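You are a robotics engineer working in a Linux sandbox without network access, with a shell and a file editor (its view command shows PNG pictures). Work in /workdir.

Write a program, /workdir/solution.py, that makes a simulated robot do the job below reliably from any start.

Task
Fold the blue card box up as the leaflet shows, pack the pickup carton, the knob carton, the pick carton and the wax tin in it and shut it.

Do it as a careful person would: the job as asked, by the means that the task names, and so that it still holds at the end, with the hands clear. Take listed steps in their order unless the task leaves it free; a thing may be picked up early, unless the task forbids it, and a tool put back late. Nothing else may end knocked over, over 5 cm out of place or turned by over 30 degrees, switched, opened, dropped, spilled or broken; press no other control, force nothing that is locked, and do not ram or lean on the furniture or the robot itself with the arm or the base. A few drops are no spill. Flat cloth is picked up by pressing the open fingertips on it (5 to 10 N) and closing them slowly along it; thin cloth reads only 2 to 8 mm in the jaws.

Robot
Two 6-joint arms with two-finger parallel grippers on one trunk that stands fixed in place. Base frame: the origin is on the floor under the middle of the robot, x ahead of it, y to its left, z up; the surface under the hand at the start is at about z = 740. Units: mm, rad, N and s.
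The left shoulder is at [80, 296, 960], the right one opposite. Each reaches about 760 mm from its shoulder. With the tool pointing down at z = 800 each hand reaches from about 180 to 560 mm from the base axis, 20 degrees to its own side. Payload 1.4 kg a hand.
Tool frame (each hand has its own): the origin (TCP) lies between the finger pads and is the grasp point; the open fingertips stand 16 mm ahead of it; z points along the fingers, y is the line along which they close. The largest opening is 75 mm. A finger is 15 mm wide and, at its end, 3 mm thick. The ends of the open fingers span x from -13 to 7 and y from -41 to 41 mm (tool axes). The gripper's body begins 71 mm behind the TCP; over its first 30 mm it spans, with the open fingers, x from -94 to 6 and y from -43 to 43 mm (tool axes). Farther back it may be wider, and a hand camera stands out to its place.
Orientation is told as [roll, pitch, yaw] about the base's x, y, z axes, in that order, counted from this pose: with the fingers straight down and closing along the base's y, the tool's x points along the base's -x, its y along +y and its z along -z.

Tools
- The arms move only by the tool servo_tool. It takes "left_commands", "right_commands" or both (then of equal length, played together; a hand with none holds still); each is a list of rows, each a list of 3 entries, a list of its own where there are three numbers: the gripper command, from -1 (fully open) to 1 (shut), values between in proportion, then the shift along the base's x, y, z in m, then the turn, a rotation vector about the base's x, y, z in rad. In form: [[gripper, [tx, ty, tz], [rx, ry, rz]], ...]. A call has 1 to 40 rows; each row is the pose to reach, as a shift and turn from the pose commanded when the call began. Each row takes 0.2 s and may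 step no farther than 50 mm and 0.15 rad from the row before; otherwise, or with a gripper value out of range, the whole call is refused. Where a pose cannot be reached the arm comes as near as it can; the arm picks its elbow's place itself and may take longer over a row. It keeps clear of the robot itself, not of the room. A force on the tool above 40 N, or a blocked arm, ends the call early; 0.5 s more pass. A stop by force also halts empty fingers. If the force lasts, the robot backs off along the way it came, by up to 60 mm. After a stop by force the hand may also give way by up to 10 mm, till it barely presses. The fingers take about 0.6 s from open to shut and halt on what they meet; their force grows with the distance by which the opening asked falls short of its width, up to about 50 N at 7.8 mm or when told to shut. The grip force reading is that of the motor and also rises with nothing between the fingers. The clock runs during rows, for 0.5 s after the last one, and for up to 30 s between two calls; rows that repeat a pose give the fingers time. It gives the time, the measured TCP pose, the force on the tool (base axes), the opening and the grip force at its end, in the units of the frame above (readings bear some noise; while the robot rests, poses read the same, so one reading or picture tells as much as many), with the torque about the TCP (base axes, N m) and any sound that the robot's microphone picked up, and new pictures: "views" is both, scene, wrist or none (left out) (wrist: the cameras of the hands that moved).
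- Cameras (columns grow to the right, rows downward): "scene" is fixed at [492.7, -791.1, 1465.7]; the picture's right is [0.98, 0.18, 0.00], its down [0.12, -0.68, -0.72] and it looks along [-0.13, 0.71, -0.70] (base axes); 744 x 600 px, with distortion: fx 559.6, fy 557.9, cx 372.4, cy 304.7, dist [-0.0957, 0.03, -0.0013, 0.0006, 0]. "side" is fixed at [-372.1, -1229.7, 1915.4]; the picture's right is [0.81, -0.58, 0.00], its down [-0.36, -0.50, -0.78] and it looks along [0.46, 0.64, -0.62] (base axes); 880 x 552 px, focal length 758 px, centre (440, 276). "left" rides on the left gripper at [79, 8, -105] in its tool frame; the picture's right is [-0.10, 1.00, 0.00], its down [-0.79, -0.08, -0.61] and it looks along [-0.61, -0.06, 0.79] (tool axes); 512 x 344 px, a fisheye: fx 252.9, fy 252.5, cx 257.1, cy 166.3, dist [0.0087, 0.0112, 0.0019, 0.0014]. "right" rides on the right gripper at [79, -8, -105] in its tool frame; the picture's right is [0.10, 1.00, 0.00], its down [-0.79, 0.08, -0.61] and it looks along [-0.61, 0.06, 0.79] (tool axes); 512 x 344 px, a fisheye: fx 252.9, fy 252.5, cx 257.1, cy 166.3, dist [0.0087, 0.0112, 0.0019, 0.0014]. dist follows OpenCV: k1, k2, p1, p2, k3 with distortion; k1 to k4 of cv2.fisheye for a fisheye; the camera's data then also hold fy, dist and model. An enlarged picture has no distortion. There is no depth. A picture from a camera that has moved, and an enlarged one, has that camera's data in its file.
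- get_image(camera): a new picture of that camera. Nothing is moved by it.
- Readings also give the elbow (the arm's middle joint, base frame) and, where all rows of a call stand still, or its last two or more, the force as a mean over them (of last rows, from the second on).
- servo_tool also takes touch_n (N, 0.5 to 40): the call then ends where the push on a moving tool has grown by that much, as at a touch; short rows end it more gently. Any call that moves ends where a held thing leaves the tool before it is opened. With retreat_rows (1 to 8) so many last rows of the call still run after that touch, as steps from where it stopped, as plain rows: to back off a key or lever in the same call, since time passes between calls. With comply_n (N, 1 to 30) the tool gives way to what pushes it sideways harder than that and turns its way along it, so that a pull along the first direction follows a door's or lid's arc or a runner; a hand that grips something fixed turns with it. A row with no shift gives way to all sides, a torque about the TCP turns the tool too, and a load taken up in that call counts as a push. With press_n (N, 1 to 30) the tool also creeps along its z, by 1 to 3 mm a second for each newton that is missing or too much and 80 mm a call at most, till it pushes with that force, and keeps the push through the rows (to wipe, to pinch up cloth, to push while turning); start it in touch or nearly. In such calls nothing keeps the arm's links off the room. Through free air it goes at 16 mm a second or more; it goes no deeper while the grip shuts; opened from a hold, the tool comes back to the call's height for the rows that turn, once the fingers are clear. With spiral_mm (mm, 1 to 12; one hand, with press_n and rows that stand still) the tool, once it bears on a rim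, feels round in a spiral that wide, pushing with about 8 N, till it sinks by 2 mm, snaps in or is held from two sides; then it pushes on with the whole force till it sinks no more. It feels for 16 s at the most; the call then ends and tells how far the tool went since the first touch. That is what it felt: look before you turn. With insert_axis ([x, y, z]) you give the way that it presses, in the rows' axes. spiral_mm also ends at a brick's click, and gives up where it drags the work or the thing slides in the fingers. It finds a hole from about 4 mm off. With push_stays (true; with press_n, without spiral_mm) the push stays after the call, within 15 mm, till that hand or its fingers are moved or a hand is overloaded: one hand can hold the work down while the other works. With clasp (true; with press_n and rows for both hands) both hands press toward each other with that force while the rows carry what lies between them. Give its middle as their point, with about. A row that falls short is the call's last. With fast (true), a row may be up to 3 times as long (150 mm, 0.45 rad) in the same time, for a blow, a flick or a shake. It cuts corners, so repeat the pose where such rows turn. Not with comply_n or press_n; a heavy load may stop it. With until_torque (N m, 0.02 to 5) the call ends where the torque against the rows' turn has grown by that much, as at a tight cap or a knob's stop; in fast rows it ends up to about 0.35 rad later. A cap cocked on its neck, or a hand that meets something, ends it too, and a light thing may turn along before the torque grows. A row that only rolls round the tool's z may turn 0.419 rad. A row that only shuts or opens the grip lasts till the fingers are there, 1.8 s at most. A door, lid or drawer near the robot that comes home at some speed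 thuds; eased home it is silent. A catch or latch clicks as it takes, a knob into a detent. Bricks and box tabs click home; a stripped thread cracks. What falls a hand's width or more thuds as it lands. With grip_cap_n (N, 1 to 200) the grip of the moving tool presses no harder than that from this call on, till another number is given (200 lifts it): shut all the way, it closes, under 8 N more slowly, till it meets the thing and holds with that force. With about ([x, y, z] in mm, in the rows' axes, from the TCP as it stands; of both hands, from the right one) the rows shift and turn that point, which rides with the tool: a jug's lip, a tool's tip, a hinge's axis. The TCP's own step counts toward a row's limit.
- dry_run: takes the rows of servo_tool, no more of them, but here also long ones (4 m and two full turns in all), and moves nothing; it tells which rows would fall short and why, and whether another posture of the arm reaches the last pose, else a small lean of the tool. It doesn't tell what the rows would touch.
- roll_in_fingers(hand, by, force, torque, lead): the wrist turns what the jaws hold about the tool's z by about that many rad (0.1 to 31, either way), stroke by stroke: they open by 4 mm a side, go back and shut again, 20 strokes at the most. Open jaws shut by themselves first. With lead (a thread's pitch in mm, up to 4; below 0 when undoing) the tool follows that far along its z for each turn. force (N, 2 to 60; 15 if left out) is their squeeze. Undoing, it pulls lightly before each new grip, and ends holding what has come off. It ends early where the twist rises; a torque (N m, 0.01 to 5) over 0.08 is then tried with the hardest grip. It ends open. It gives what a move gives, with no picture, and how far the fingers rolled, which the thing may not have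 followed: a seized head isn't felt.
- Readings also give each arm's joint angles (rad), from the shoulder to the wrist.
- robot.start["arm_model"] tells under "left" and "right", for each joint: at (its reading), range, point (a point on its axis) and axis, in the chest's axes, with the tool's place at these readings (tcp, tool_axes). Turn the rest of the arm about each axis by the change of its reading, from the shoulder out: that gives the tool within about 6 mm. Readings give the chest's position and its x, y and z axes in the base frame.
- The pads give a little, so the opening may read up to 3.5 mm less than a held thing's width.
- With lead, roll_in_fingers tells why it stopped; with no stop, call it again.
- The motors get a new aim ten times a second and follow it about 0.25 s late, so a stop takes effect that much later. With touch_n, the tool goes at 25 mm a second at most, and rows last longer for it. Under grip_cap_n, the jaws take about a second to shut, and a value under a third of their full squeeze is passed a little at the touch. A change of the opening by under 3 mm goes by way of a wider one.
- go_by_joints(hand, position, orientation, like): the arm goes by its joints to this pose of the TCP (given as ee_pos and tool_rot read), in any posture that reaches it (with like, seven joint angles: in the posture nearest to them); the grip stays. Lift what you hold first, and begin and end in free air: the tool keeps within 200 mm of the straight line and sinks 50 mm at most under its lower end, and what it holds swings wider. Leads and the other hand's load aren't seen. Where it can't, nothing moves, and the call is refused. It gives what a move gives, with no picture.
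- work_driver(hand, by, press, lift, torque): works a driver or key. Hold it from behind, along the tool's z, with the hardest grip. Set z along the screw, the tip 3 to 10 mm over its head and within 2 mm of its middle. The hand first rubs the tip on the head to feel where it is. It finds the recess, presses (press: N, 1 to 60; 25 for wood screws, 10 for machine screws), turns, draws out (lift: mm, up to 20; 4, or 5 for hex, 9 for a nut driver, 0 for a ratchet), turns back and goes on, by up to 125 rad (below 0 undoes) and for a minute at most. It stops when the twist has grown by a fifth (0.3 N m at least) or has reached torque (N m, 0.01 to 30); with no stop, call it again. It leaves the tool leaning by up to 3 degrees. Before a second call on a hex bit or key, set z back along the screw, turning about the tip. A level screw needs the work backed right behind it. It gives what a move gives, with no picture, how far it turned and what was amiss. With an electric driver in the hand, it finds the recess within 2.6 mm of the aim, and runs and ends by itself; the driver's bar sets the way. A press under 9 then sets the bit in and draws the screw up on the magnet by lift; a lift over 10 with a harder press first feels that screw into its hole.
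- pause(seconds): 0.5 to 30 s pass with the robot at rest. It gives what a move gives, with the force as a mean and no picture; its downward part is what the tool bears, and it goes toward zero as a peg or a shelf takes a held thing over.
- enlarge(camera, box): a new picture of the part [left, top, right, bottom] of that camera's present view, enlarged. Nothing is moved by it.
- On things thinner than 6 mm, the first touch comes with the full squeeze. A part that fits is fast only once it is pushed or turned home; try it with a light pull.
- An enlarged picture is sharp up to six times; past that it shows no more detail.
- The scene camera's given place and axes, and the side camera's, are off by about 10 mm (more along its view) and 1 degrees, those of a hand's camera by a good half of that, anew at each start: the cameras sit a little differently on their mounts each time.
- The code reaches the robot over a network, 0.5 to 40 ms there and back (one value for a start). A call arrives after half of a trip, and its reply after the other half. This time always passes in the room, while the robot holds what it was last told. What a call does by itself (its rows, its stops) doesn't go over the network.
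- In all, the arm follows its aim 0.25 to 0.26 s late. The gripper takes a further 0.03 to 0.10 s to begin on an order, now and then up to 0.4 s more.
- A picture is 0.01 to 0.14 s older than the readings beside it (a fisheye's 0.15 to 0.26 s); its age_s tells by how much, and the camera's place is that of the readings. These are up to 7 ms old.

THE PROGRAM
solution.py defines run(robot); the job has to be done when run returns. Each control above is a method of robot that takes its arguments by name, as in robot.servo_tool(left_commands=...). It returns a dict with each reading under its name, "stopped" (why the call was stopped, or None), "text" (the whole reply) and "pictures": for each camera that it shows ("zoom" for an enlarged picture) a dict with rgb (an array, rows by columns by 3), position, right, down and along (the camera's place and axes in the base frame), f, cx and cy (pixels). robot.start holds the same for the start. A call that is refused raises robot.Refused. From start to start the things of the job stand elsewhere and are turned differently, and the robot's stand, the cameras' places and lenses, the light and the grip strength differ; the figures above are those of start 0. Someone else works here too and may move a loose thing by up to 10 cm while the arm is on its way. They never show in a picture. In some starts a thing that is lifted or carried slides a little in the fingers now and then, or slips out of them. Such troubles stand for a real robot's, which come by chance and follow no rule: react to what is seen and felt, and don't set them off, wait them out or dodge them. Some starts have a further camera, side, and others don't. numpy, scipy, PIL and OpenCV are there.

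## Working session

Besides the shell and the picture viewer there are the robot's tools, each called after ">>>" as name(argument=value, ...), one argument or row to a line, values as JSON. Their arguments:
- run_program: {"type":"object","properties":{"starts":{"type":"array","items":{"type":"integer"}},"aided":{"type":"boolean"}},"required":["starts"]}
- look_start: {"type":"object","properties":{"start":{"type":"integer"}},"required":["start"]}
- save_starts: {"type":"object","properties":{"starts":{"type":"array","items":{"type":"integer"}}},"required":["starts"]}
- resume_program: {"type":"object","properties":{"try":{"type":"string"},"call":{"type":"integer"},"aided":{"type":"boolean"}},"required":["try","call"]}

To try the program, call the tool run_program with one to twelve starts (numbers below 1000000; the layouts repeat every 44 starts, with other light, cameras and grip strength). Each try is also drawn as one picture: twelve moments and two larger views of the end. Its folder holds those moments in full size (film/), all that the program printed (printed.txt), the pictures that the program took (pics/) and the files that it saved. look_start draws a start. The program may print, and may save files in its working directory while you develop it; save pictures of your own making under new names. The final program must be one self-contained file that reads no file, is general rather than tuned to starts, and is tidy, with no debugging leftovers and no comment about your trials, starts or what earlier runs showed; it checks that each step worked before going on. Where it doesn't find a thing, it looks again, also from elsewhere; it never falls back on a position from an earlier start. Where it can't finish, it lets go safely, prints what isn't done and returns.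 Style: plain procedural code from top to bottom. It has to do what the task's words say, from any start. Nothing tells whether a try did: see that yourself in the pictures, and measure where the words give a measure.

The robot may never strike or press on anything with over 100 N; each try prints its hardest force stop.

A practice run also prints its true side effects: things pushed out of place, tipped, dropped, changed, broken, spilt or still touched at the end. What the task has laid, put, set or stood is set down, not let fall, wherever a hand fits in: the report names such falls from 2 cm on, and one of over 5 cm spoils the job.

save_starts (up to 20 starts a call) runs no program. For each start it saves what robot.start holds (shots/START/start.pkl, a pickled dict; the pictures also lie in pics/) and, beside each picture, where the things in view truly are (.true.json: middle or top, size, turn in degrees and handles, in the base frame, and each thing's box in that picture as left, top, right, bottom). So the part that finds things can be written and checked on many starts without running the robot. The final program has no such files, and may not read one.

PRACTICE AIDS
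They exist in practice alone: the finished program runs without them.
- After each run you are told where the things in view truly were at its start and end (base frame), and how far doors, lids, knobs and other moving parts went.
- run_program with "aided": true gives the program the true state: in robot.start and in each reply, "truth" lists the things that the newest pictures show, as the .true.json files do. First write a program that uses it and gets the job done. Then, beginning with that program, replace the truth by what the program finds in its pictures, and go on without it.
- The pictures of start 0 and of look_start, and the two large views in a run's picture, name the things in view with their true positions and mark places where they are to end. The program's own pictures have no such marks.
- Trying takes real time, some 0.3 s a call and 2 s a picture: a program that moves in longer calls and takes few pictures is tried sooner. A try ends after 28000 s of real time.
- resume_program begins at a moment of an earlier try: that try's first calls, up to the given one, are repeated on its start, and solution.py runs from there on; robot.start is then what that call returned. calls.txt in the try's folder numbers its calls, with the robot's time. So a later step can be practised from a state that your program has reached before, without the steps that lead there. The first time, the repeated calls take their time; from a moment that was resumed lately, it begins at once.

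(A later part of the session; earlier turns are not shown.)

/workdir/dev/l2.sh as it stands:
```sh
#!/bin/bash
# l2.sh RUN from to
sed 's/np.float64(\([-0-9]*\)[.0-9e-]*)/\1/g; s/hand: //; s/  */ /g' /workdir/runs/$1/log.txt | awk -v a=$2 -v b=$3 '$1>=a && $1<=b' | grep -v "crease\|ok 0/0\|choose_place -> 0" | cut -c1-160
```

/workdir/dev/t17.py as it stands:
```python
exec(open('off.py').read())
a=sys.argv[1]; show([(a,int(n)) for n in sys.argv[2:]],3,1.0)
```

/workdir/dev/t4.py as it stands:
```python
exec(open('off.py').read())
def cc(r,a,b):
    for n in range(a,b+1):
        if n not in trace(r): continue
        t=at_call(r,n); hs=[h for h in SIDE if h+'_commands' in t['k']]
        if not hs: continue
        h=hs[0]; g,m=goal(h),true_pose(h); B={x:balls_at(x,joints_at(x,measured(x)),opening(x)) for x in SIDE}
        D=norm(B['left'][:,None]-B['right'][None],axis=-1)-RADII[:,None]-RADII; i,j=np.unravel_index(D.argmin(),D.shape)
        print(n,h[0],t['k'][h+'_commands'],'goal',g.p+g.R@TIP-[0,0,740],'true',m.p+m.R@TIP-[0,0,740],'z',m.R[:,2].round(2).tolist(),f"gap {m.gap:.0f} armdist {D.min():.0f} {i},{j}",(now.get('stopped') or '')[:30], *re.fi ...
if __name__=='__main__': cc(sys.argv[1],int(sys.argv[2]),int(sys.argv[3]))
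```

View /workdir/runs/104_start23/film.png

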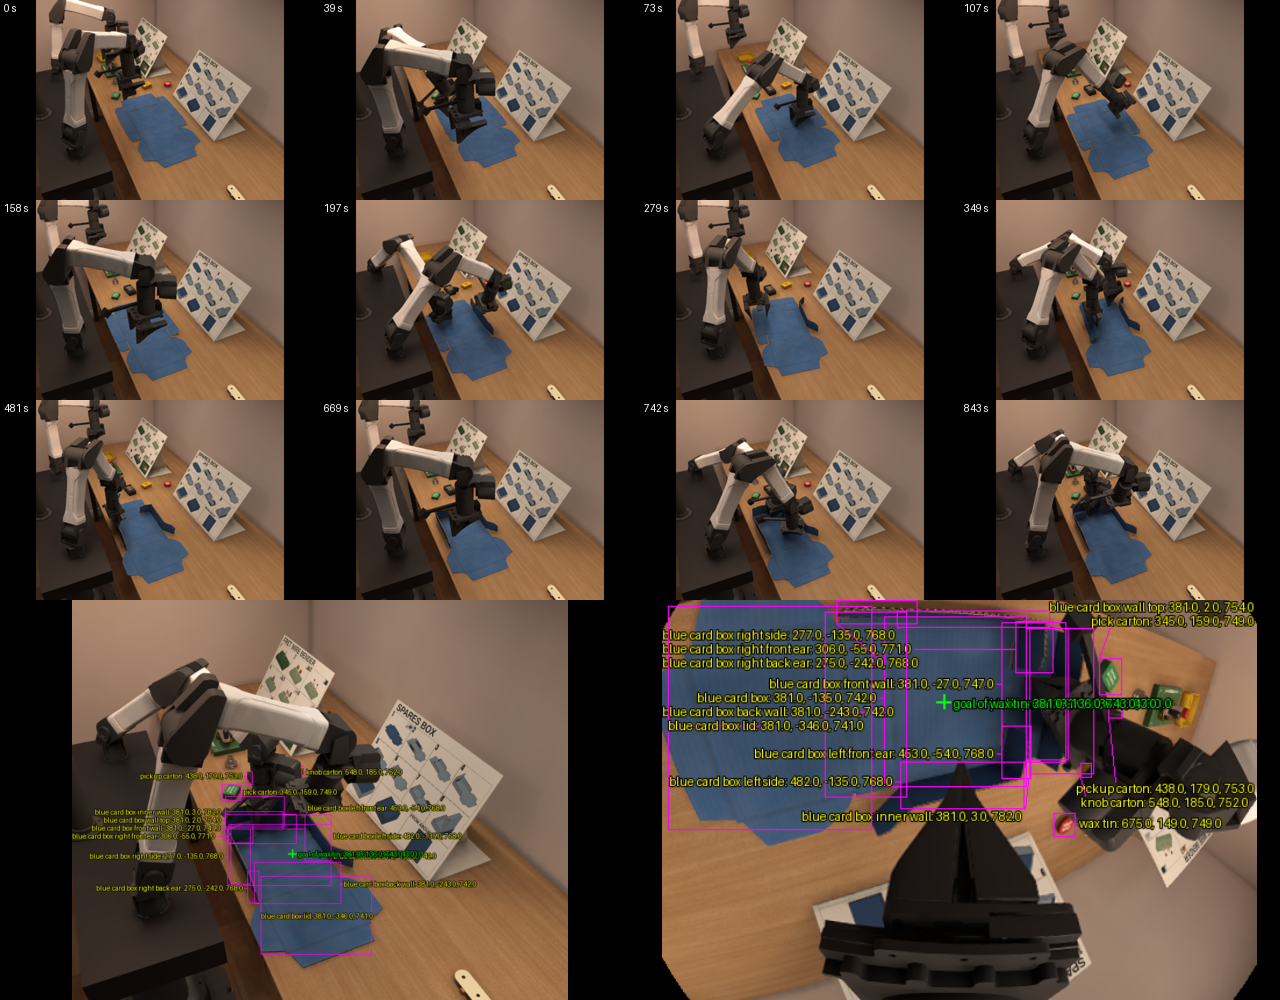

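```bash
cd /workdir/dev; python3 t17.py 104_start23 54 55 56 57 58 59; cp /tmp/m.png /tmp/m1.png; python3 t4.py 104_start23 304 368 | cut -c1-120
```

```text
304 l 1 goal [382.6  82.1  41.9] true [383.4  82.7  40.6] z [0.12, -0.46, -0.88] gap 0 armdist 194 15,13 
305 l 2 goal [385.9  81.5   1.4] true [383.6  82.8   1.9] z [0.1, -0.47, -0.88] gap 0 armdist 197 15,13 
306 l 1 goal [385.9  81.5   1.4] true [382.9  81.8   1.8] z [0.1, -0.47, -0.88] gap 0 armdist 196 15,13 
307 l 17 goal [388.2 -22.4  85.9] true [386.3 -28.9  87. ] z [0.11, -0.48, -0.87] gap 0 armdist 96 24,13 
308 r 2 goal [ 391.4 -168.6    1. ] true [ 388.6 -169.     2.5] z [0.22, 0.13, -0.97] gap 0 armdist 96 24,13 
309 l 2 goal [388.6 -22.   75. ] true [387.5 -36.   82. ] z [0.12, -0.5, -0.86] gap 30 armdist 80 24,13 
310 l 2 goal [388.9 -21.4  61. ] true [387.6 -38.2  71.2] z [0.11, -0.52, -0.85] gap 60 armdist 71 24,13 
311 l 1 goal [389.  -25.6  59.5] true [387.1 -43.1  66.6] z [0.11, -0.5, -0.86] gap 60 armdist 67 27,13 
312 l 1 goal [389.  -29.4  57.1] true [386.9 -47.2  60. ] z [0.11, -0.47, -0.87] gap 60 armdist 64 30,13 
313 l 1 goal [389.1 -34.9  54.2] true [386.5 -49.7  51.2] z [0.11, -0.4, -0.91] gap 58 armdist 59 33,13 
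314 l 1 goal [389.  -39.1  49.6] true [386.2 -48.2  41. ] z [0.11, -0.33, -0.94] gap 57 armdist 57 33,13 
315 l 1 goal [389.  -43.   46.7] true [384.5 -42.6  32.9] z [0.1, -0.21, -0.97] gap 51 armdist 57 33,13 
316 l 1 goal [388.9 -45.9  42.9] true [383.9 -38.7  28.9] z [0.09, -0.1, -0.99] gap 46 armdist 54 15,13 
317 l 4 goal [388.9 -52.5  27.5] true [380.7 -49.2   6. ] z [0.08, 0.02, -1.0] gap 31 armdist 39 13,13 
318 l 2 goal [388.9 -52.5  19.5] true [381.5 -49.2   4.7] z [0.08, 0.02, -1.0] gap 32 armdist 39 13,13 
319 r 8 goal [ 391.4 -168.6   11. ] true [ 387.9 -168.2    9.3] z [0.21, 0.14, -0.97] gap 0 armdist 40 13,13 
320 r 4 goal [ 393.5 -258.6   71. ] true [ 394.2 -260.    69.2] z [0.22, 0.13, -0.97] gap 0 armdist 112 8,16 
321 l 5 goal [388.7 -43.5  18.5] true [384.1 -40.5   7.5] z [0.08, 0.01, -1.0] gap 17 armdist 124 8,16 stopped in row 5 
324 r 1 goal [ 393.5 -258.6   71. ] true [ 392.5 -259.2   69.9] z [0.22, 0.13, -0.97] gap 0 armdist 123 8,16 
325 l 1 goal [388.7 -43.5  18.5] true [384.9 -40.3   7.6] z [0.09, 0.01, -1.0] gap 14 armdist 124 8,16 
326 l 5 goal [388.7 -43.5  18.5] true [386.2 -38.5   7.8] z [0.09, 0.02, -1.0] gap 8 armdist 125 8,16 
327 l 3 goal [388.7 -43.5  18.5] true [385.8 -37.9   8.3] z [0.09, 0.02, -1.0] gap 9 armdist 126 8,16 
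328 l 8 goal [388.6 -40.2   5.5] true [383.3 -36.3   0.6] z [0.09, 0.02, -1.0] gap 9 armdist 125 8,16 
329 l 3 goal [388.6 -40.2   5.5] true [383.7 -35.7   1.2] z [0.08, 0.01, -1.0] gap 11 armdist 129 8,16 
330 l 4 goal [388.6 -40.2   5.5] true [383.4 -36.6   0.7] z [0.08, 0.01, -1.0] gap 8 armdist 128 8,16 
331 l 3 goal [388.6 -40.2   5.5] true [383.6 -36.6   0.9] z [0.08, 0.01, -1.0] gap 9 armdist 128 8,16 
333 l 3 goal [388.6 -40.2   5.5] true [383.3 -35.4   1. ] z [0.08, 0.01, -1.0] gap 12 armdist 129 8,16 
335 l 8 goal [388.7 -42.5   5.5] true [386.2 -40.9   8.9] z [0.09, 0.0, -1.0] gap 12 armdist 126 8,16 
336 l 4 goal [388.7 -42.5   5.5] true [388.5 -41.    6.8] z [0.1, 0.0, -0.99] gap 75 armdist 125 8,16 
337 l 3 goal [388.7 -42.5  80.5] true [389.8 -40.4  79.2] z [0.1, 0.0, -0.99] gap 75 armdist 112 33,13 
338 r 7 goal [ 333.8 -156.   116.2] true [ 333.7 -156.7  116.3] z [0.36, 0.3, -0.88] gap 0 armdist 62 33,41 
339 r 1 goal [ 333.8 -156.   116.2] true [ 333.2 -156.5  116.1] z [0.35, 0.3, -0.88] gap 0 armdist 62 33,41 
340 l 10 goal [396.6 -36.7  95. ] true [397.4 -36.   92. ] z [0.14, 0.06, -0.99] gap 0 armdist 29 13,16 
341 l 1 goal [396.6 -36.7  95. ] true [396.9 -35.7  92.3] z [0.14, 0.06, -0.99] gap 0 armdist 30 13,16 
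342 l 2 goal [397.4 -40.1  63. ] true [399.  -41.8  66.8] z [0.15, 0.05, -0.99] gap 0 armdist 26 13,16 
343 l 1 goal [397.4 -40.1  63. ] true [398.1 -41.2  63.5] z [0.14, 0.05, -0.99] gap 0 armdist 28 13,16 
344 l 1 goal [397.4 -40.1  63. ] true [398.2 -41.   63.6] z [0.14, 0.05, -0.99] gap 0 armdist 28 13,16 
345 l 8 goal [397.4 -40.1  54. ] true [398.4 -45.5  54.4] z [0.14, 0.03, -0.99] gap 0 armdist 30 13,16 
346 l 4 goal [397.4 -40.1  54. ] true [395.5 -43.1  49.3] z [0.13, 0.05, -0.99] gap 0 armdist 34 13,16 
347 l 9 goal [397.4 -40.1  56. ] true [399.3 -46.1  57.7] z [0.14, 0.03, -0.99] gap 0 armdist 28 13,16 
348 l 2 goal [397.4 -40.1  95. ] true [395.5 -40.5  88.3] z [0.13, 0.06, -0.99] gap 0 armdist 24 13,16 
349 l 15 goal [273. 410. 234.] true [272.3 409.1 234.3] z [-0.0, 0.01, -1.0] gap 0 armdist 477 0,13 
350 r 11 goal [442.3 -39.4  95. ] true [440.2 -40.   95.6] z [0.14, 0.05, -0.99] gap 0 armdist 357 19,8 
351 r 1 goal [442.3 -39.4  95. ] true [440.2 -39.7  95.7] z [0.14, 0.05, -0.99] gap 0 armdist 357 19,8 
352 r 2 goal [443.3 -39.3  63. ] true [443.1 -39.5  67.8] z [0.14, 0.06, -0.99] gap 0 armdist 357 19,6 
353 r 1 goal [443.3 -39.3  63. ] true [443.4 -40.   67.1] z [0.14, 0.06, -0.99] gap 0 armdist 358 19,6 
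354 r 1 goal [443.3 -39.3  63. ] true [443.2 -39.6  67. ] z [0.14, 0.06, -0.99] gap 0 armdist 358 19,6 
355 r 8 goal [443.3 -39.3  54. ] true [442.1 -40.   60.1] z [0.13, 0.05, -0.99] gap 0 armdist 357 19,6 
356 r 4 goal [443.3 -39.3  54. ] true [438.3 -43.1  53.1] z [0.12, 0.04, -0.99] gap 0 armdist 358 19,6 
357 r 9 goal [443.3 -39.3  56. ] true [443.2 -40.2  62. ] z [0.13, 0.05, -0.99] gap 0 armdist 358 19,6 
358 r 2 goal [443.3 -39.3  95. ] true [440.3 -41.5  93.3] z [0.13, 0.05, -0.99] gap 0 armdist 359 19,6 
359 r 16 goal [ 273. -410.  234.] true [ 272.8 -408.   232.3] z [0.0, 0.0, -1.0] gap 0 armdist 534 0,0 
360 l 16 goal [353.3 -41.6  95. ] true [355.4 -40.7  95.6] z [0.0, 0.05, -1.0] gap 0 armdist 256 8,20 
361 l 1 goal [353.3 -41.6  95. ] true [355.2 -40.9  95.5] z [0.0, 0.05, -1.0] gap 0 armdist 256 8,20 
362 l 2 goal [351.5 -44.3  63. ] true [353.7 -44.3  66.4] z [0.01, 0.05, -1.0] gap 0 armdist 256 9,20 
363 l 1 goal [351.5 -44.3  63. ] true [353.5 -45.   65.8] z [0.01, 0.04, -1.0] gap 0 armdist 256 9,20 
364 l 1 goal [351.5 -44.3  63. ] true [352.8 -46.1  64.7] z [0.0, 0.05, -1.0] gap 0 armdist 255 9,20 
365 l 8 goal [351.5 -44.3  54. ] true [353.2 -51.6  55.8] z [0.01, 0.03, -1.0] gap 0 armdist 253 9,20 
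366 l 4 goal [351.5 -44.3  54. ] true [349.9 -49.3  48.1] z [-0.0, 0.05, -1.0] gap 0 armdist 255 9,20 
367 l 9 goal [351.5 -44.3  56. ] true [352.3 -51.5  59. ] z [0.0, 0.03, -1.0] gap 0 armdist 253 9,20 
368 l 2 goal [351.5 -44.3  95. ] true [348.9 -47.3  91.8] z [-0.01, 0.05, -1.0] gap 0 armdist 248 8,20 
```

View /tmp/m1.png

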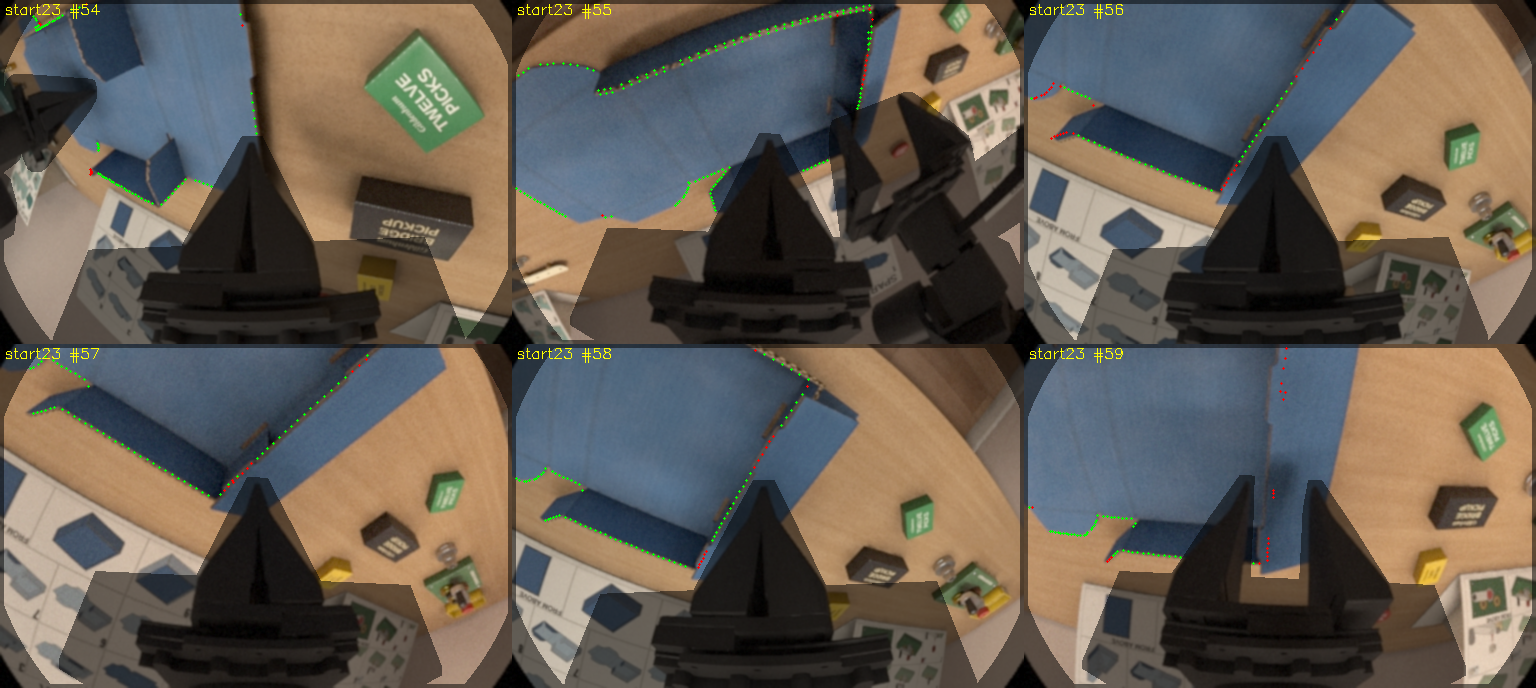

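```bash
cd /workdir/dev; python3 t17.py 103_start15 44 45 46 47; cp /tmp/m.png /tmp/m1.png; ./l2.sh 104_start23 27 195; cd /workdir/runs; for d in 10[2-4]_*; do echo $d $(awk '/== 3/{f=1} /== 4/{f=0} f' $d/log.txt | grep -oE "S[+-]=[0-9/?]+|squeeze_front -> \w+|click, click|press_front -?[0-9]+" | tr '\n' ' '); done
```

```text
 27 58 look#12r ok 91/96 458 -73 2
 27 58 room 236.0 pickup[433. 191. 98.] knob c[545. 198. 16.] pick c[342. 168. 57.] wax ti[682. 166. 27.]
 27 58 == 1 the side walls cpu 7
 27 58 choose_place -> 1 (420 -95 2) 3s
 27 58 fold side+ 86 157 164 (375 -120 2)
 27 58 move_box (375 -120 2)
 29 68 look#13r ok 76/88 458 -73 2
 36 79 look#14r ok 96/102 399 -113 1
 36 79 make_room -> P(11 {right, flip: 1, along: 0, pitch: 3} None) 2s
 36 79 lift side+ right {right, flip: 1, along: 0, pitch: 3}
 38 84 look#15r ok 61/63 400 -113 1
 56 107 look#16r ok 26/38 401 -111 1 S+=5?
 58 111 look#17r ok 136/140 403 -112 2 S+=-0
 58 111 move_box (375 -120 2)
 60 116 look#18r ok 86/88 403 -112 2
 68 126 look#19r ok 77/81 391 -115 2
 68 126 make_room -> P(19 {right, flip: 1, along: 0, pitch: 3} None) 2s
 68 126 lift side+ right {right, flip: 1, along: 0, pitch: -3}
 70 130 look#20r ok 53/55 392 -116 2
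 86 153 look#21r ok 49/49 393 -114 1 S+=12
 86 153 bend side+ 157 (375 -120 2)
 86 153 make_room -> P(15 {right, flip: 1, along: 0, pitch: 22} (-30, 50)) 1s
 86 153 hold_down left -30 50 . 18
 89 165 look#22l ok 61/65 392 -114 1
 95 175 look#23r ok 68/73 393 -114 1
 106 188 overbend 8 calls 14N true None
 110 198 look#24r ok 64/68 394 -115 1 S+=85 FE+=-20? BE+=-20?
 110 198 bend side+ 164 (375 -120 2)
 110 198 make_room -> P(19 {right, flip: 1, along: 0, pitch: 0} (-60, 50)) 1s
 110 198 hold_down left -60 50 . 18
 112 203 look#25l ok 73/73 393 -114 1 FE+=-20? BE+=-9
 116 209 look#26r ok 73/81 393 -115 1 FE+=-20?
 131 224 overbend 10 calls 16N true None
 135 235 look#27r ok 65/77 393 -115 1 S+=94 FE+=-20? BE+=-20?
 135 235 fold side- 86 157 164 (375 -120 2)
 135 235 move_box (420 -95 -8)
 139 263 look#28r ok 105/109 392 -115 1 FE+=-39 BE+=-20?
 148 274 look#29r ok 93/117 423 -94 -8 BE+=-20?
 148 274 make_room -> P(13 {right, flip: 1, along: 0, pitch: -3} None) 12s
 148 274 lift side- right {right, flip: 1, along: 0, pitch: -3}
 150 280 look#30r ok 65/68 420 -94 -8 BE+=-20?
 165 301 look#31r ok 48/50 416 -94 -8 BE+=-20? S-=20?
 167 306 look#32r ok 107/109 415 -93 -8 BE+=-20? S-=16
 167 306 bend side- 157 (375 -120 2)
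 167 306 make_room -> P(12 {right, flip: 1, along: -45, pitch: 0} (60, 110)) 5s
 167 306 hold_down left 60 110 . 18
 170 319 look#33l ok 63/71 415 -93 -8 BE+=-20?
 174 329 look#34r ok 82/91 416 -93 -8 BE+=-41
 190 345 overbend 13 calls 19N true None
 194 356 look#35r ok 88/101 418 -96 -6 S-=88 FE-=-20? BE-=-1
 194 356 == 2 the front ears cpu 39
 194 356 move_box (405 -95 -8)
102_start10 S+=92/92 S-=88/94 S-=93/94 squeeze_front -> True press_front 0 click, click
102_start13 S-=92/92 click, click squeeze_front -> True press_front 0
102_start18 S-=91/90 squeeze_front -> True press_front 0 click, click
102_start8 S-=85/89 S-=85/89 S+=91/92 S-=85/89 S-=92/92 squeeze_front -> True press_front 0 click, click
103_start12 S+=92/92 squeeze_front -> True press_front 0 click, click
103_start15 S+=91/90 S-=92/92 squeeze_front -> True press_front 0 press_front 45 press_front 45 press_front 45 press_front 45 press_front 45
103_start3 S-=85/90 S-=86/90 S+=92/92 S-=86/90 S-=91/92 squeeze_front -> True press_front 0 click, click
103_start5 S-=91/92 click, click squeeze_front -> True press_front 0
104_start20 S+=92 S-=92 squeeze_front -> True press_front 0 click, click
104_start21 S+=92 S-=93 squeeze_front -> True press_front 0 click, click
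104_start22 S+=78 S-=92 squeeze_front -> True press_front 0 click, click
104_start23 S+=91 squeeze_front -> True press_front 0 S-=85 press_front 45 press_front -45 S+=93? S-=87 squeeze_front -> True press_front 0 S-=86 S+=86 press_front 0 S+=88 press_front 0 press_front 0 press_front 0Traceback (most recent call last):
  File "/workdir/dev/t17.py", line 2, in <module>
    a=sys.argv[1]; show([(a,int(n)) for n in sys.argv[2:]],3,1.0)
                   ~~~~^^^^^^^^^^^^^^^^^^^^^^^^^^^^^^^^^^^^^^^^^^
  File "<string>", line 39, in show
  File "<string>", line 27, in load_shot
FileNotFoundError: [Errno 2] No such file or directory: '/workdir/runs/103_start15/shot046.pkl'
```

View /tmp/m1.png

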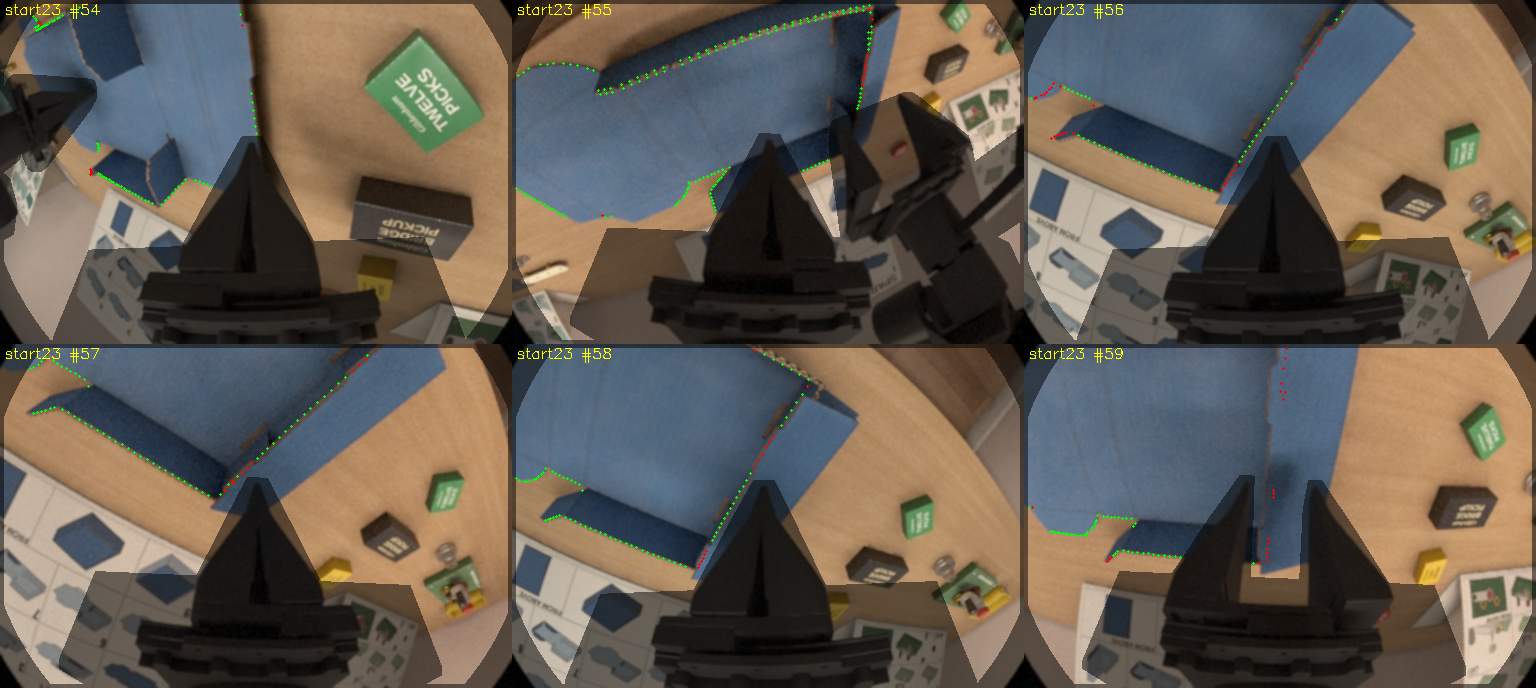

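```bash
cd /workdir/dev; python3 t16.py 104_start23 175 192 right side- | cut -c1-170; cat t16.py t19.py; cd ../runs; grep -E "overbend" 10[2-4]_*/log.txt | sed 's/  */ /g' | awk '{print $1,$2,$5,$7,$9}' | head -0; for d in 10[2-4]_*; do echo $d; awk '/== 1/{f=1} /== 2/{f=0} f' $d/log.txt | grep -E "bend side|make_room -> .*\(-?[0-9]+, -?[0-9]+\)\)|overbend|S[+-]=[6-9][0-9]" | sed 's/  */ /g; s/make_room -> //; s/hand: //' | cut -d' ' -f4- | cut -c1-90 | paste -sd'|' | sed 's/|bend/\n   bend/g' | cut -c1-230; done
```

```text
176 r 3 goal [-45.   27.2   9.8] g68 load [0. 0. 0.] err [-0.9 -0.4 -0.5] rot [-0.  -0.1 -0.1] gap 67.7 ff 0.0 F [0.3 0.3 2.9] 
177 r 16 goal [-45.  -11.6  38.8] g30 load [-0.  -4.3  0. ] err [-8.5 -4.1  1.7] rot [-1.   1.7  0.1] gap 29.8 ff 0.9 F [-5.6  9.2  1.1] 
178 r 2 goal [-45.  -25.5  38.9] g30 load [-0.  -4.1 -0.9] err [-7.6 -0.3  1.2] rot [-0.2  1.8  0.2] gap 29.9 ff 1.7 F [-5.  10.   2.1] 
179 r 2 goal [-45.  -35.3  36.2] g30 load [-0.  -3.9 -2.3] err [-6.9 -0.   1.6] rot [ 0.1  1.6 -0.3] gap 29.8 ff 1.5 F [-4.   8.4  2.6] 
180 r 2 goal [-45.  -42.9  30.7] g30 load [-0.  -3.3 -3.6] err [-6.1 -1.3  2. ] rot [-0.1  1.2 -0.2] gap 29.8 ff 2.2 F [-1.9  5.5  4.5] 
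181 r 2 goal [-45.  -49.4  23.3] g30 load [ 0.  -2.6 -4.7] err [-3.5  4.8 -0.9] rot [0.9 0.6 0.1] gap 29.8 ff 1.7 F [-3.2  7.2  5.6] 
182 r 2 goal [-45.  -53.2  16.3] g30 load [ 0.  -1.8 -5.4] err [-3.7 10.4  2.4] rot [ 2.3  0.6 -0.2] gap 29.9 ff 1.9 F [-2.7  7.8  9.7] 
183 r 1 goal [-45.  -53.2  16.3] g30 load [ 0.  -2.1 -7.1] err [-3.8 11.4  0.6] rot [ 2.8  0.7 -0.3] gap 30.0 ff 2.9 F [-2.8  8.2 10.2] 
184 r 1 goal [-45.  -53.2  16.3] g30 load [ 0.  -2.5 -8.8] err [-3.8 11.7 -0. ] rot [ 2.8  0.7 -0.3] gap 29.9 ff 2.5 F [-2.2  7.3 11.2] 
185 r 1 goal [-45.  -53.2  16.3] g30 load [  0.   -2.9 -10.4] err [-3.7 11.3 -0.2] rot [ 2.9  0.7 -0.4] gap 30.0 ff 2.4 F [ 0.8  4.  11.8] 
186 r 1 goal [-45.  -53.2  16.3] g30 load [  0.   -3.3 -12.1] err [-3.7 11.3 -0.5] rot [ 2.9  0.7 -0.4] gap 30.0 ff 2.6 F [-2.7  7.4 12.4] 
187 r 1 goal [-45.  -53.2  16.3] g30 load [  0.   -3.7 -13.7] err [-3.7 10.9 -0.5] rot [ 2.9  0.7 -0.4] gap 30.0 ff 2.5 F [-0.2  5.7 15.2] 
188 r 1 goal [-45.  -53.2  16.3] g30 load [  0.   -4.  -15.4] err [-3.7 10.7 -0.9] rot [ 2.9  0.7 -0.5] gap 30.0 ff 3.4 F [-1.2  6.2 16.4] 
189 r 1 goal [-45.  -53.2  16.3] g30 load [ -0.   -4.4 -17.1] err [-3.8 10.  -1.4] rot [ 2.9  0.7 -0.4] gap 30.1 ff 3.6 F [-1.3  6.  17.4] 
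190 r 1 goal [-45.  -53.2  16.3] g30 load [ -0.   -4.6 -18.8] err [-3.8 10.  -1.7] rot [ 2.9  0.7 -0.5] gap 30.0 ff 2.7 F [-0.7  6.2 18.8] 
191 r pause goal [-45.  -53.2  16.3] g30 load [ -0.   -4.6 -18.8] err [-3.8  9.8 -2.2] rot [ 2.8  0.7 -0.4] gap 30.0 ff 2.7 F [-1.1  5.9 18.5] 
192 r 15 goal [-45.   -0.1  89.5] g30 load [0. 0. 0.] err [-0.5 -0.7  0.4] rot [ 0.2  0.2 -0. ] gap 29.6 ff 0.0 F [-0.7 -0.5 -2.2] 
exec(open('off.py').read())
r=sys.argv[1]; calls(r,int(sys.argv[2]),int(sys.argv[3]),sys.argv[4],sys.argv[5],[sys.argv[5]]+sys.argv[6:])
exec(open('off.py').read())
import re
rows=[]
for d in sorted(glob.glob('/workdir/runs/*_start*')):
    r=os.path.basename(d)
    if int(r[:3])<80 or not os.path.exists(d+'/trace.pkl') or not os.path.exists(d+'/log.txt'): continue
    L=open(d+'/log.txt').read().split('\n')
    for i,l in enumerate(L):
        m=re.search(r'^\s*(\d+).* bend (side.|wing.|flap) (\d+)',l)
        if not m: continue
        P=next((x for x in L[i:i+60] if 'make_room -> ' in x),None); O=next((x for x in L[i+1:i+70] if 'overbend' in x or ' bend ' in x),None)
        if not P or not O or 'overbend' not in O: continue
        g=re.search(r"hand: (\w+), flip: (\S+), along: (\S+), pitch: (\S+)\} \(([-0-9]+), ([-0-9]+)\)",P)
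        if not g: continue
        n0,n1=int(P.split()[0]),int(O.split()[0])
        try: tr=trace(r)
        except Exception: continue
        def T(n,s):
            for k in range(n,n+8*s,s):
                if k in tr:
                    t=T_of(tr[k]['r'])
                    if 'x' in t and m[2] in t: return t
        a,b=T(n0+3,1),T(n1,-1)
        if not a or not b: continue
        al=float(g[3]); v={'side+':-al,'side-':al,'wing+':-222-al,'wing-':-222+al}.get(m[2]); lever=abs(float(g[6])-v) if v is not None else abs(float(g[5])+al)
        rows.append((m[2][:4],lever,r,m[2],g.groups(),round(a[m[2]]),round(b[m[2]]),round(np.hypot(a['x']-b['x'],a['y']-b['y'])),round(wrapped(b['turn']-a['turn']))))
for x in sorted(rows):
    if x[0]=='side' or x[-2]>6 or x[-3]<90: print(*[str(y).replace("'",'') for y in x[1:]])
print(len(rows))
102_start10
bend side- 157 (375 -120 2)|P(17 {right, flip: -1, along: 0, pitch: 0} (0, 50)) 1s|overbend 9 calls 14N true 156|look#17r ok 87/96 380(+10) -205(+8) 30(+1) S-=92/93 FE-=-20?/-38 BE-=-20?/-38
   bend side+ 157 (375 -120 2)|P(8 {right, flip: -1, along: 0, pitch: 0} (60, 165)) 15s|overbend 6 calls 9N true 137|look#23r ok 96/119 354(+8) -207(+8) 23(+1) S+=79/79 FE+=-1/-1 BE+=-20?/-1
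   bend side+ 164 (375 -120 2)|P(14 {right, flip: 1, along: 0, pitch: 12} (-30, 50)) 6s|overbend 9 calls 14N true 159|look#26r ok 67/72 354(+8) -210(+6) 23(+1) S+=90/93 FE+=-20?/-39 BE+=-20?/-35
102_start13
bend side- 157 (375 -120 2)|P(12 {right, flip: 1, along: -45, pitch: -12} (0, 50)) 5s|overbend 6 calls 7N true 124|look#24r BAD 7/83 423(-27) -251(-11) -11(-9) S-=92?/68 FE-=-20?/-0 BE-=-20?/-0|look#25l ok 80/81 440(-10) -244(-4) 
   bend side- 164 (375 -120 2)|P(12 {right, flip: 1, along: -45, pitch: -12} (0, 50)) 3s|overbend 11 calls 18N true 161|look#30r ok 94/97 443(-7) -244(-5) -3(-1) S-=95/95 FE-=-41/-43 BE-=-43/-43|look#32r ok 87/98 385(-14) -175(-7)
   bend side+ 157 (375 -120 2)|P(12 {right, flip: 1, along: 0, pitch: 12} (-60, 110)) 1s|overbend 9 calls 14N true 141|look#38r ok 83/95 388(-6) -174(-3) 0(-1) S+=85/84 FE+=-20?/-2 BE+=-20?/-2
   bend side+ 164 (375 -120 2)|P(12 {right, flip: 1, along: 0, pitch: 12} (20, 110)) 6s|overbend 10 calls 18N true 148|look#41r ok 89/93 388(-6) -176(-5) -0(-1) S+=91/90 FE+=-20?/-18 BE+=-20?/-19
102_start18
bend side+ 157 (375 -120 2)|P(18 {right, flip: -1, along: 0, pitch: 12} (-60, 50)) 1s|overbend 11 calls 18N true 147|look#17r ok 72/74 380(-5) -188(+0) -20(-0) S+=87/88 FE+=-20?/-17 BE+=-20?/-17
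   bend side- 157 (375 -120 2)|P(12 {right, flip: 1, along: -45, pitch: 0} (-20, 110)) 5s|overbend 12 calls 19N true 149|look#24r ok 75/118 405(-5) -171(-2) -17(-1) S-=92?/89 FE-=-20?/-19 BE-=-19/-20|look#25r ok 95/103 404(-6) -17
102_start8
bend side+ 157 (375 -120 2)|P(12 {right, flip: 1, along: 45, pitch: 22} (0, 50)) 1s|overbend 9 calls 14N true 142|look#19r ok 92/93 409(-10) -100(-9) -3(-1) S+=83/84 FE+=-20?/-4 BE+=-4/-4
   bend side+ 164 (375 -120 2)|P(19 {right, flip: 1, along: 45, pitch: 0} (-30, 50)) 1s|overbend 10 calls 18N true 155|look#22r ok 68/81 408(-11) -100(-9) -3(-1) S+=93/94 FE+=-20?/-39 BE+=-20?/-37
   bend side- 157 (375 -120 2)|P(12 {right, flip: 1, along: -45, pitch: -12} (-20, 110)) 12s|overbend 13 calls 21N true 150|look#27r ok 103/120 410(-13) -99(-9) -3(-2) BE+=-20? S-=92/92 FE-=-30/-29 BE-=-29/-29
103_start12
bend side- 157 (375 -120 2)|P(8 {right, flip: 1, along: -45, pitch: -12} (-60, 165)) 4s|overbend 5 calls 7N true 23|look#18r BAD 3/78 466(-68) -213(+8) -33(-17) S-=92?/18 FE-=-20?/0 BE-=-20?/0|look#19r BAD 2/94 466(-68) -213(+8) -
   bend side- 157 (375 -120 2)|P(8 {right, flip: 1, along: -45, pitch: -12} (-60, 165)) 2s|overbend 9 calls 13N true 20|look#25r BAD 4/78 524(-65) -215(-8) -15(-16) S-=92?/19 FE-=-20?/0 BE-=-20?/0
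   bend side- 157 (375 -120 2)|P(8 {right, flip: 1, along: -45, pitch: 0} (-60, 165)) 2s|overbend 9 calls 14N true 144|look#29r ok 81/116 583(-16) -196(+6) 4(-0) S-=91/86 FE-=-20?/-9 BE-=-2/-9|look#30r ok 75/92 583(-16) -196(+6) 4
   bend side+ 157 (375 -120 2)|P(14 {right, flip: 1, along: 0, pitch: 22} (-60, 50)) 1s|overbend 8 calls 13N true 141|look#36r ok 58/66 421(-12) -149(+5) -8(+1) S+=82/83 FE+=-20?/-3 BE+=-20?/-3 FE-=-20?/-9 BE
   bend side+ 164 (375 -120 2)|P(17 {right, flip: 1, along: 0, pitch: 12} (0, 50)) 1s|overbend 10 calls 18N true 154|look#39r ok 73/79 421(-11) -149(+5) -8(+1) S+=93/93 FE+=-20?/-36 BE+=-34/-33 BE-=-4/-9
103_start15
bend side- 157 (375 -120 2)|P(9 {right, flip: 1, along: 0, pitch: -12} (20, 110)) 17s|overbend 13 calls 21N true 150|look#20r ok 85/95 381(-9) -148(-0) -5(-1) S-=92/92 FE-=-33/-32 BE-=-20?/-32
   bend side+ 157 (375 -120 2)|P(15 {right, flip: 1, along: 45, pitch: 0} (-60, 50)) 1s|overbend 9 calls 14N true 144|look#26r ok 78/82 380(-10) -156(-3) -6(-1) S+=85/86 FE+=-20?/-11 BE+=-10/-11
   bend side+ 164 (375 -120 2)|P(12 {right, flip: 1, along: 0, pitch: 12} (-20, 110)) 2s|overbend 10 calls 18N true 149|look#29r ok 85/89 381(-9) -156(-3) -6(-1) S+=90/90 FE+=-20?/-19 BE+=-2/-19
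103_start3
bend side+ 157 (375 -120 2)|P(5 {right, flip: 1, along: 0, pitch: 22} (0, 50)) 1s|overbend 9 calls 14N true 143|look#26r ok 49/60 391(-8) -123(-5) 7(-1) S+=86/85 FE+=-20?/-9 BE+=-20?/-9
   bend side+ 163 (375 -120 2)|P(19 {right, flip: 1, along: 0, pitch: 0} (-60, 50)) 1s|overbend 10 calls 18N true 156|look#29r ok 66/98 390(-9) -125(-7) 7(-1) S+=94/94 FE+=-20?/-41 BE+=-20?/-41|look#31r ok 87/95 454(-3) -168(-5) -
   bend side- 157 (375 -120 2)|P(12 {right, flip: 1, along: -45, pitch: -12} (-20, 110)) 4s|overbend 13 calls 21N true 150|look#37r ok 119/136 448(-9) -169(-8) -7(-1) BE+=-41 S-=92/92 FE-=-35/-33 BE-=-33/-33
103_start5
bend side- 157 (375 -120 2)|P(17 {right, flip: -1, along: 0, pitch: 0} (0, 50)) 1s|overbend 8 calls 13N true 154|look#17r ok 86/100 386(+13) -147(-6) 24(-2) S-=91/92 FE-=-20?/-38 BE-=-20?/-38
   bend side+ 157 (375 -120 2)|P(9 {right, flip: 1, along: 0, pitch: 22} (-30, 50)) 1s|overbend 10 calls 16N true 144|look#25r ok 66/78 373(+12) -122(-4) 12(-1) S+=88/86 FE+=-20?/-12 BE+=-20?/-12
104_start20
bend side+ 157 (375 -120 2)|P(0 {right, flip: 1, along: 0, pitch: 22} (-30, 50)) 3s|overbend 9 calls 14N true None|look#31r ok 63/71 392 -121 8 S+=83 FE+=-20? BE+=-20?
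   bend side+ 164 (375 -120 2)|P(19 {right, flip: 1, along: 0, pitch: 0} (-60, 50)) 1s|overbend 11 calls 20N true None|look#34r ok 83/88 393 -121 8 S+=93 FE+=-20? BE+=-41
   bend side- 157 (375 -120 2)|P(12 {right, flip: 1, along: -45, pitch: -12} (-20, 110)) 5s|overbend 13 calls 21N true None|look#41r ok 78/101 449 -142 -17 FE+=-20? S-=84 FE-=-20? BE-=1
   bend side- 164 (375 -120 2)|P(12 {right, flip: 1, along: -45, pitch: -12} (-20, 110)) 4s|overbend 12 calls 21N true None|look#44r ok 107/118 451 -143 -16 FE+=-20? S-=94 FE-=-36 BE-=-39
104_start21
bend side+ 157 (375 -120 2)|P(16 {right, flip: 1, along: 0, pitch: 0} (-30, 50)) 3s|overbend 10 calls 16N true None|look#22r ok 73/75 337 -188 6 S+=84 FE+=-20? BE+=-9
   bend side+ 164 (375 -120 2)|P(16 {right, flip: 1, along: 0, pitch: 0} (-30, 50)) 1s|overbend 10 calls 18N true None|look#25r ok 75/78 338 -190 6 S+=92 FE+=-20? BE+=-40?
   bend side- 157 (375 -120 2)|P(7 {right, flip: 1, along: 45, pitch: 0} (60, 110)) 2s|overbend 13 calls 21N true None
   bend side- 157 (375 -120 2)|look#32r ok 128/137 371 -145 -7 BE+=-41? S-=91 FE-=-26 BE-=-20?|P(12 {right, flip: 1, along: -45, pitch: -12} (-20, 110)) 8s|overbend 6 calls 11N true None|look#35r ok 118/134 372 -145 -7 S-=93 FE-=-
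104_start22
bend side+ 157 (375 -120 2)|P(12 {right, flip: -1, along: 0, pitch: 0} (-60, 110)) 1s|overbend 10 calls 16N true None|look#20r ok 85/91 298 -222 -33 S+=87 FE+=-20? BE+=-20?
   bend side- 157 (375 -120 2)|P(6 {right, flip: 1, along: 45, pitch: -22} (20, 110)) 19s|overbend 13 calls 21N true None|look#28r ok 53/82 374 -144 -7 S-=91 FE-=-20? BE-=-20?
104_start23
bend side+ 157 (375 -120 2)|P(15 {right, flip: 1, along: 0, pitch: 22} (-30, 50)) 1s|overbend 8 calls 14N true None|look#24r ok 64/68 394 -115 1 S+=85 FE+=-20? BE+=-20?
   bend side+ 164 (375 -120 2)|P(19 {right, flip: 1, along: 0, pitch: 0} (-60, 50)) 1s|overbend 10 calls 16N true None|look#27r ok 65/77 393 -115 1 S+=94 FE+=-20? BE+=-20?
   bend side- 157 (375 -120 2)|P(12 {right, flip: 1, along: -45, pitch: 0} (60, 110)) 5s|overbend 13 calls 19N true None|look#35r ok 88/101 418 -96 -6 S-=88 FE-=-20? BE-=-1
```

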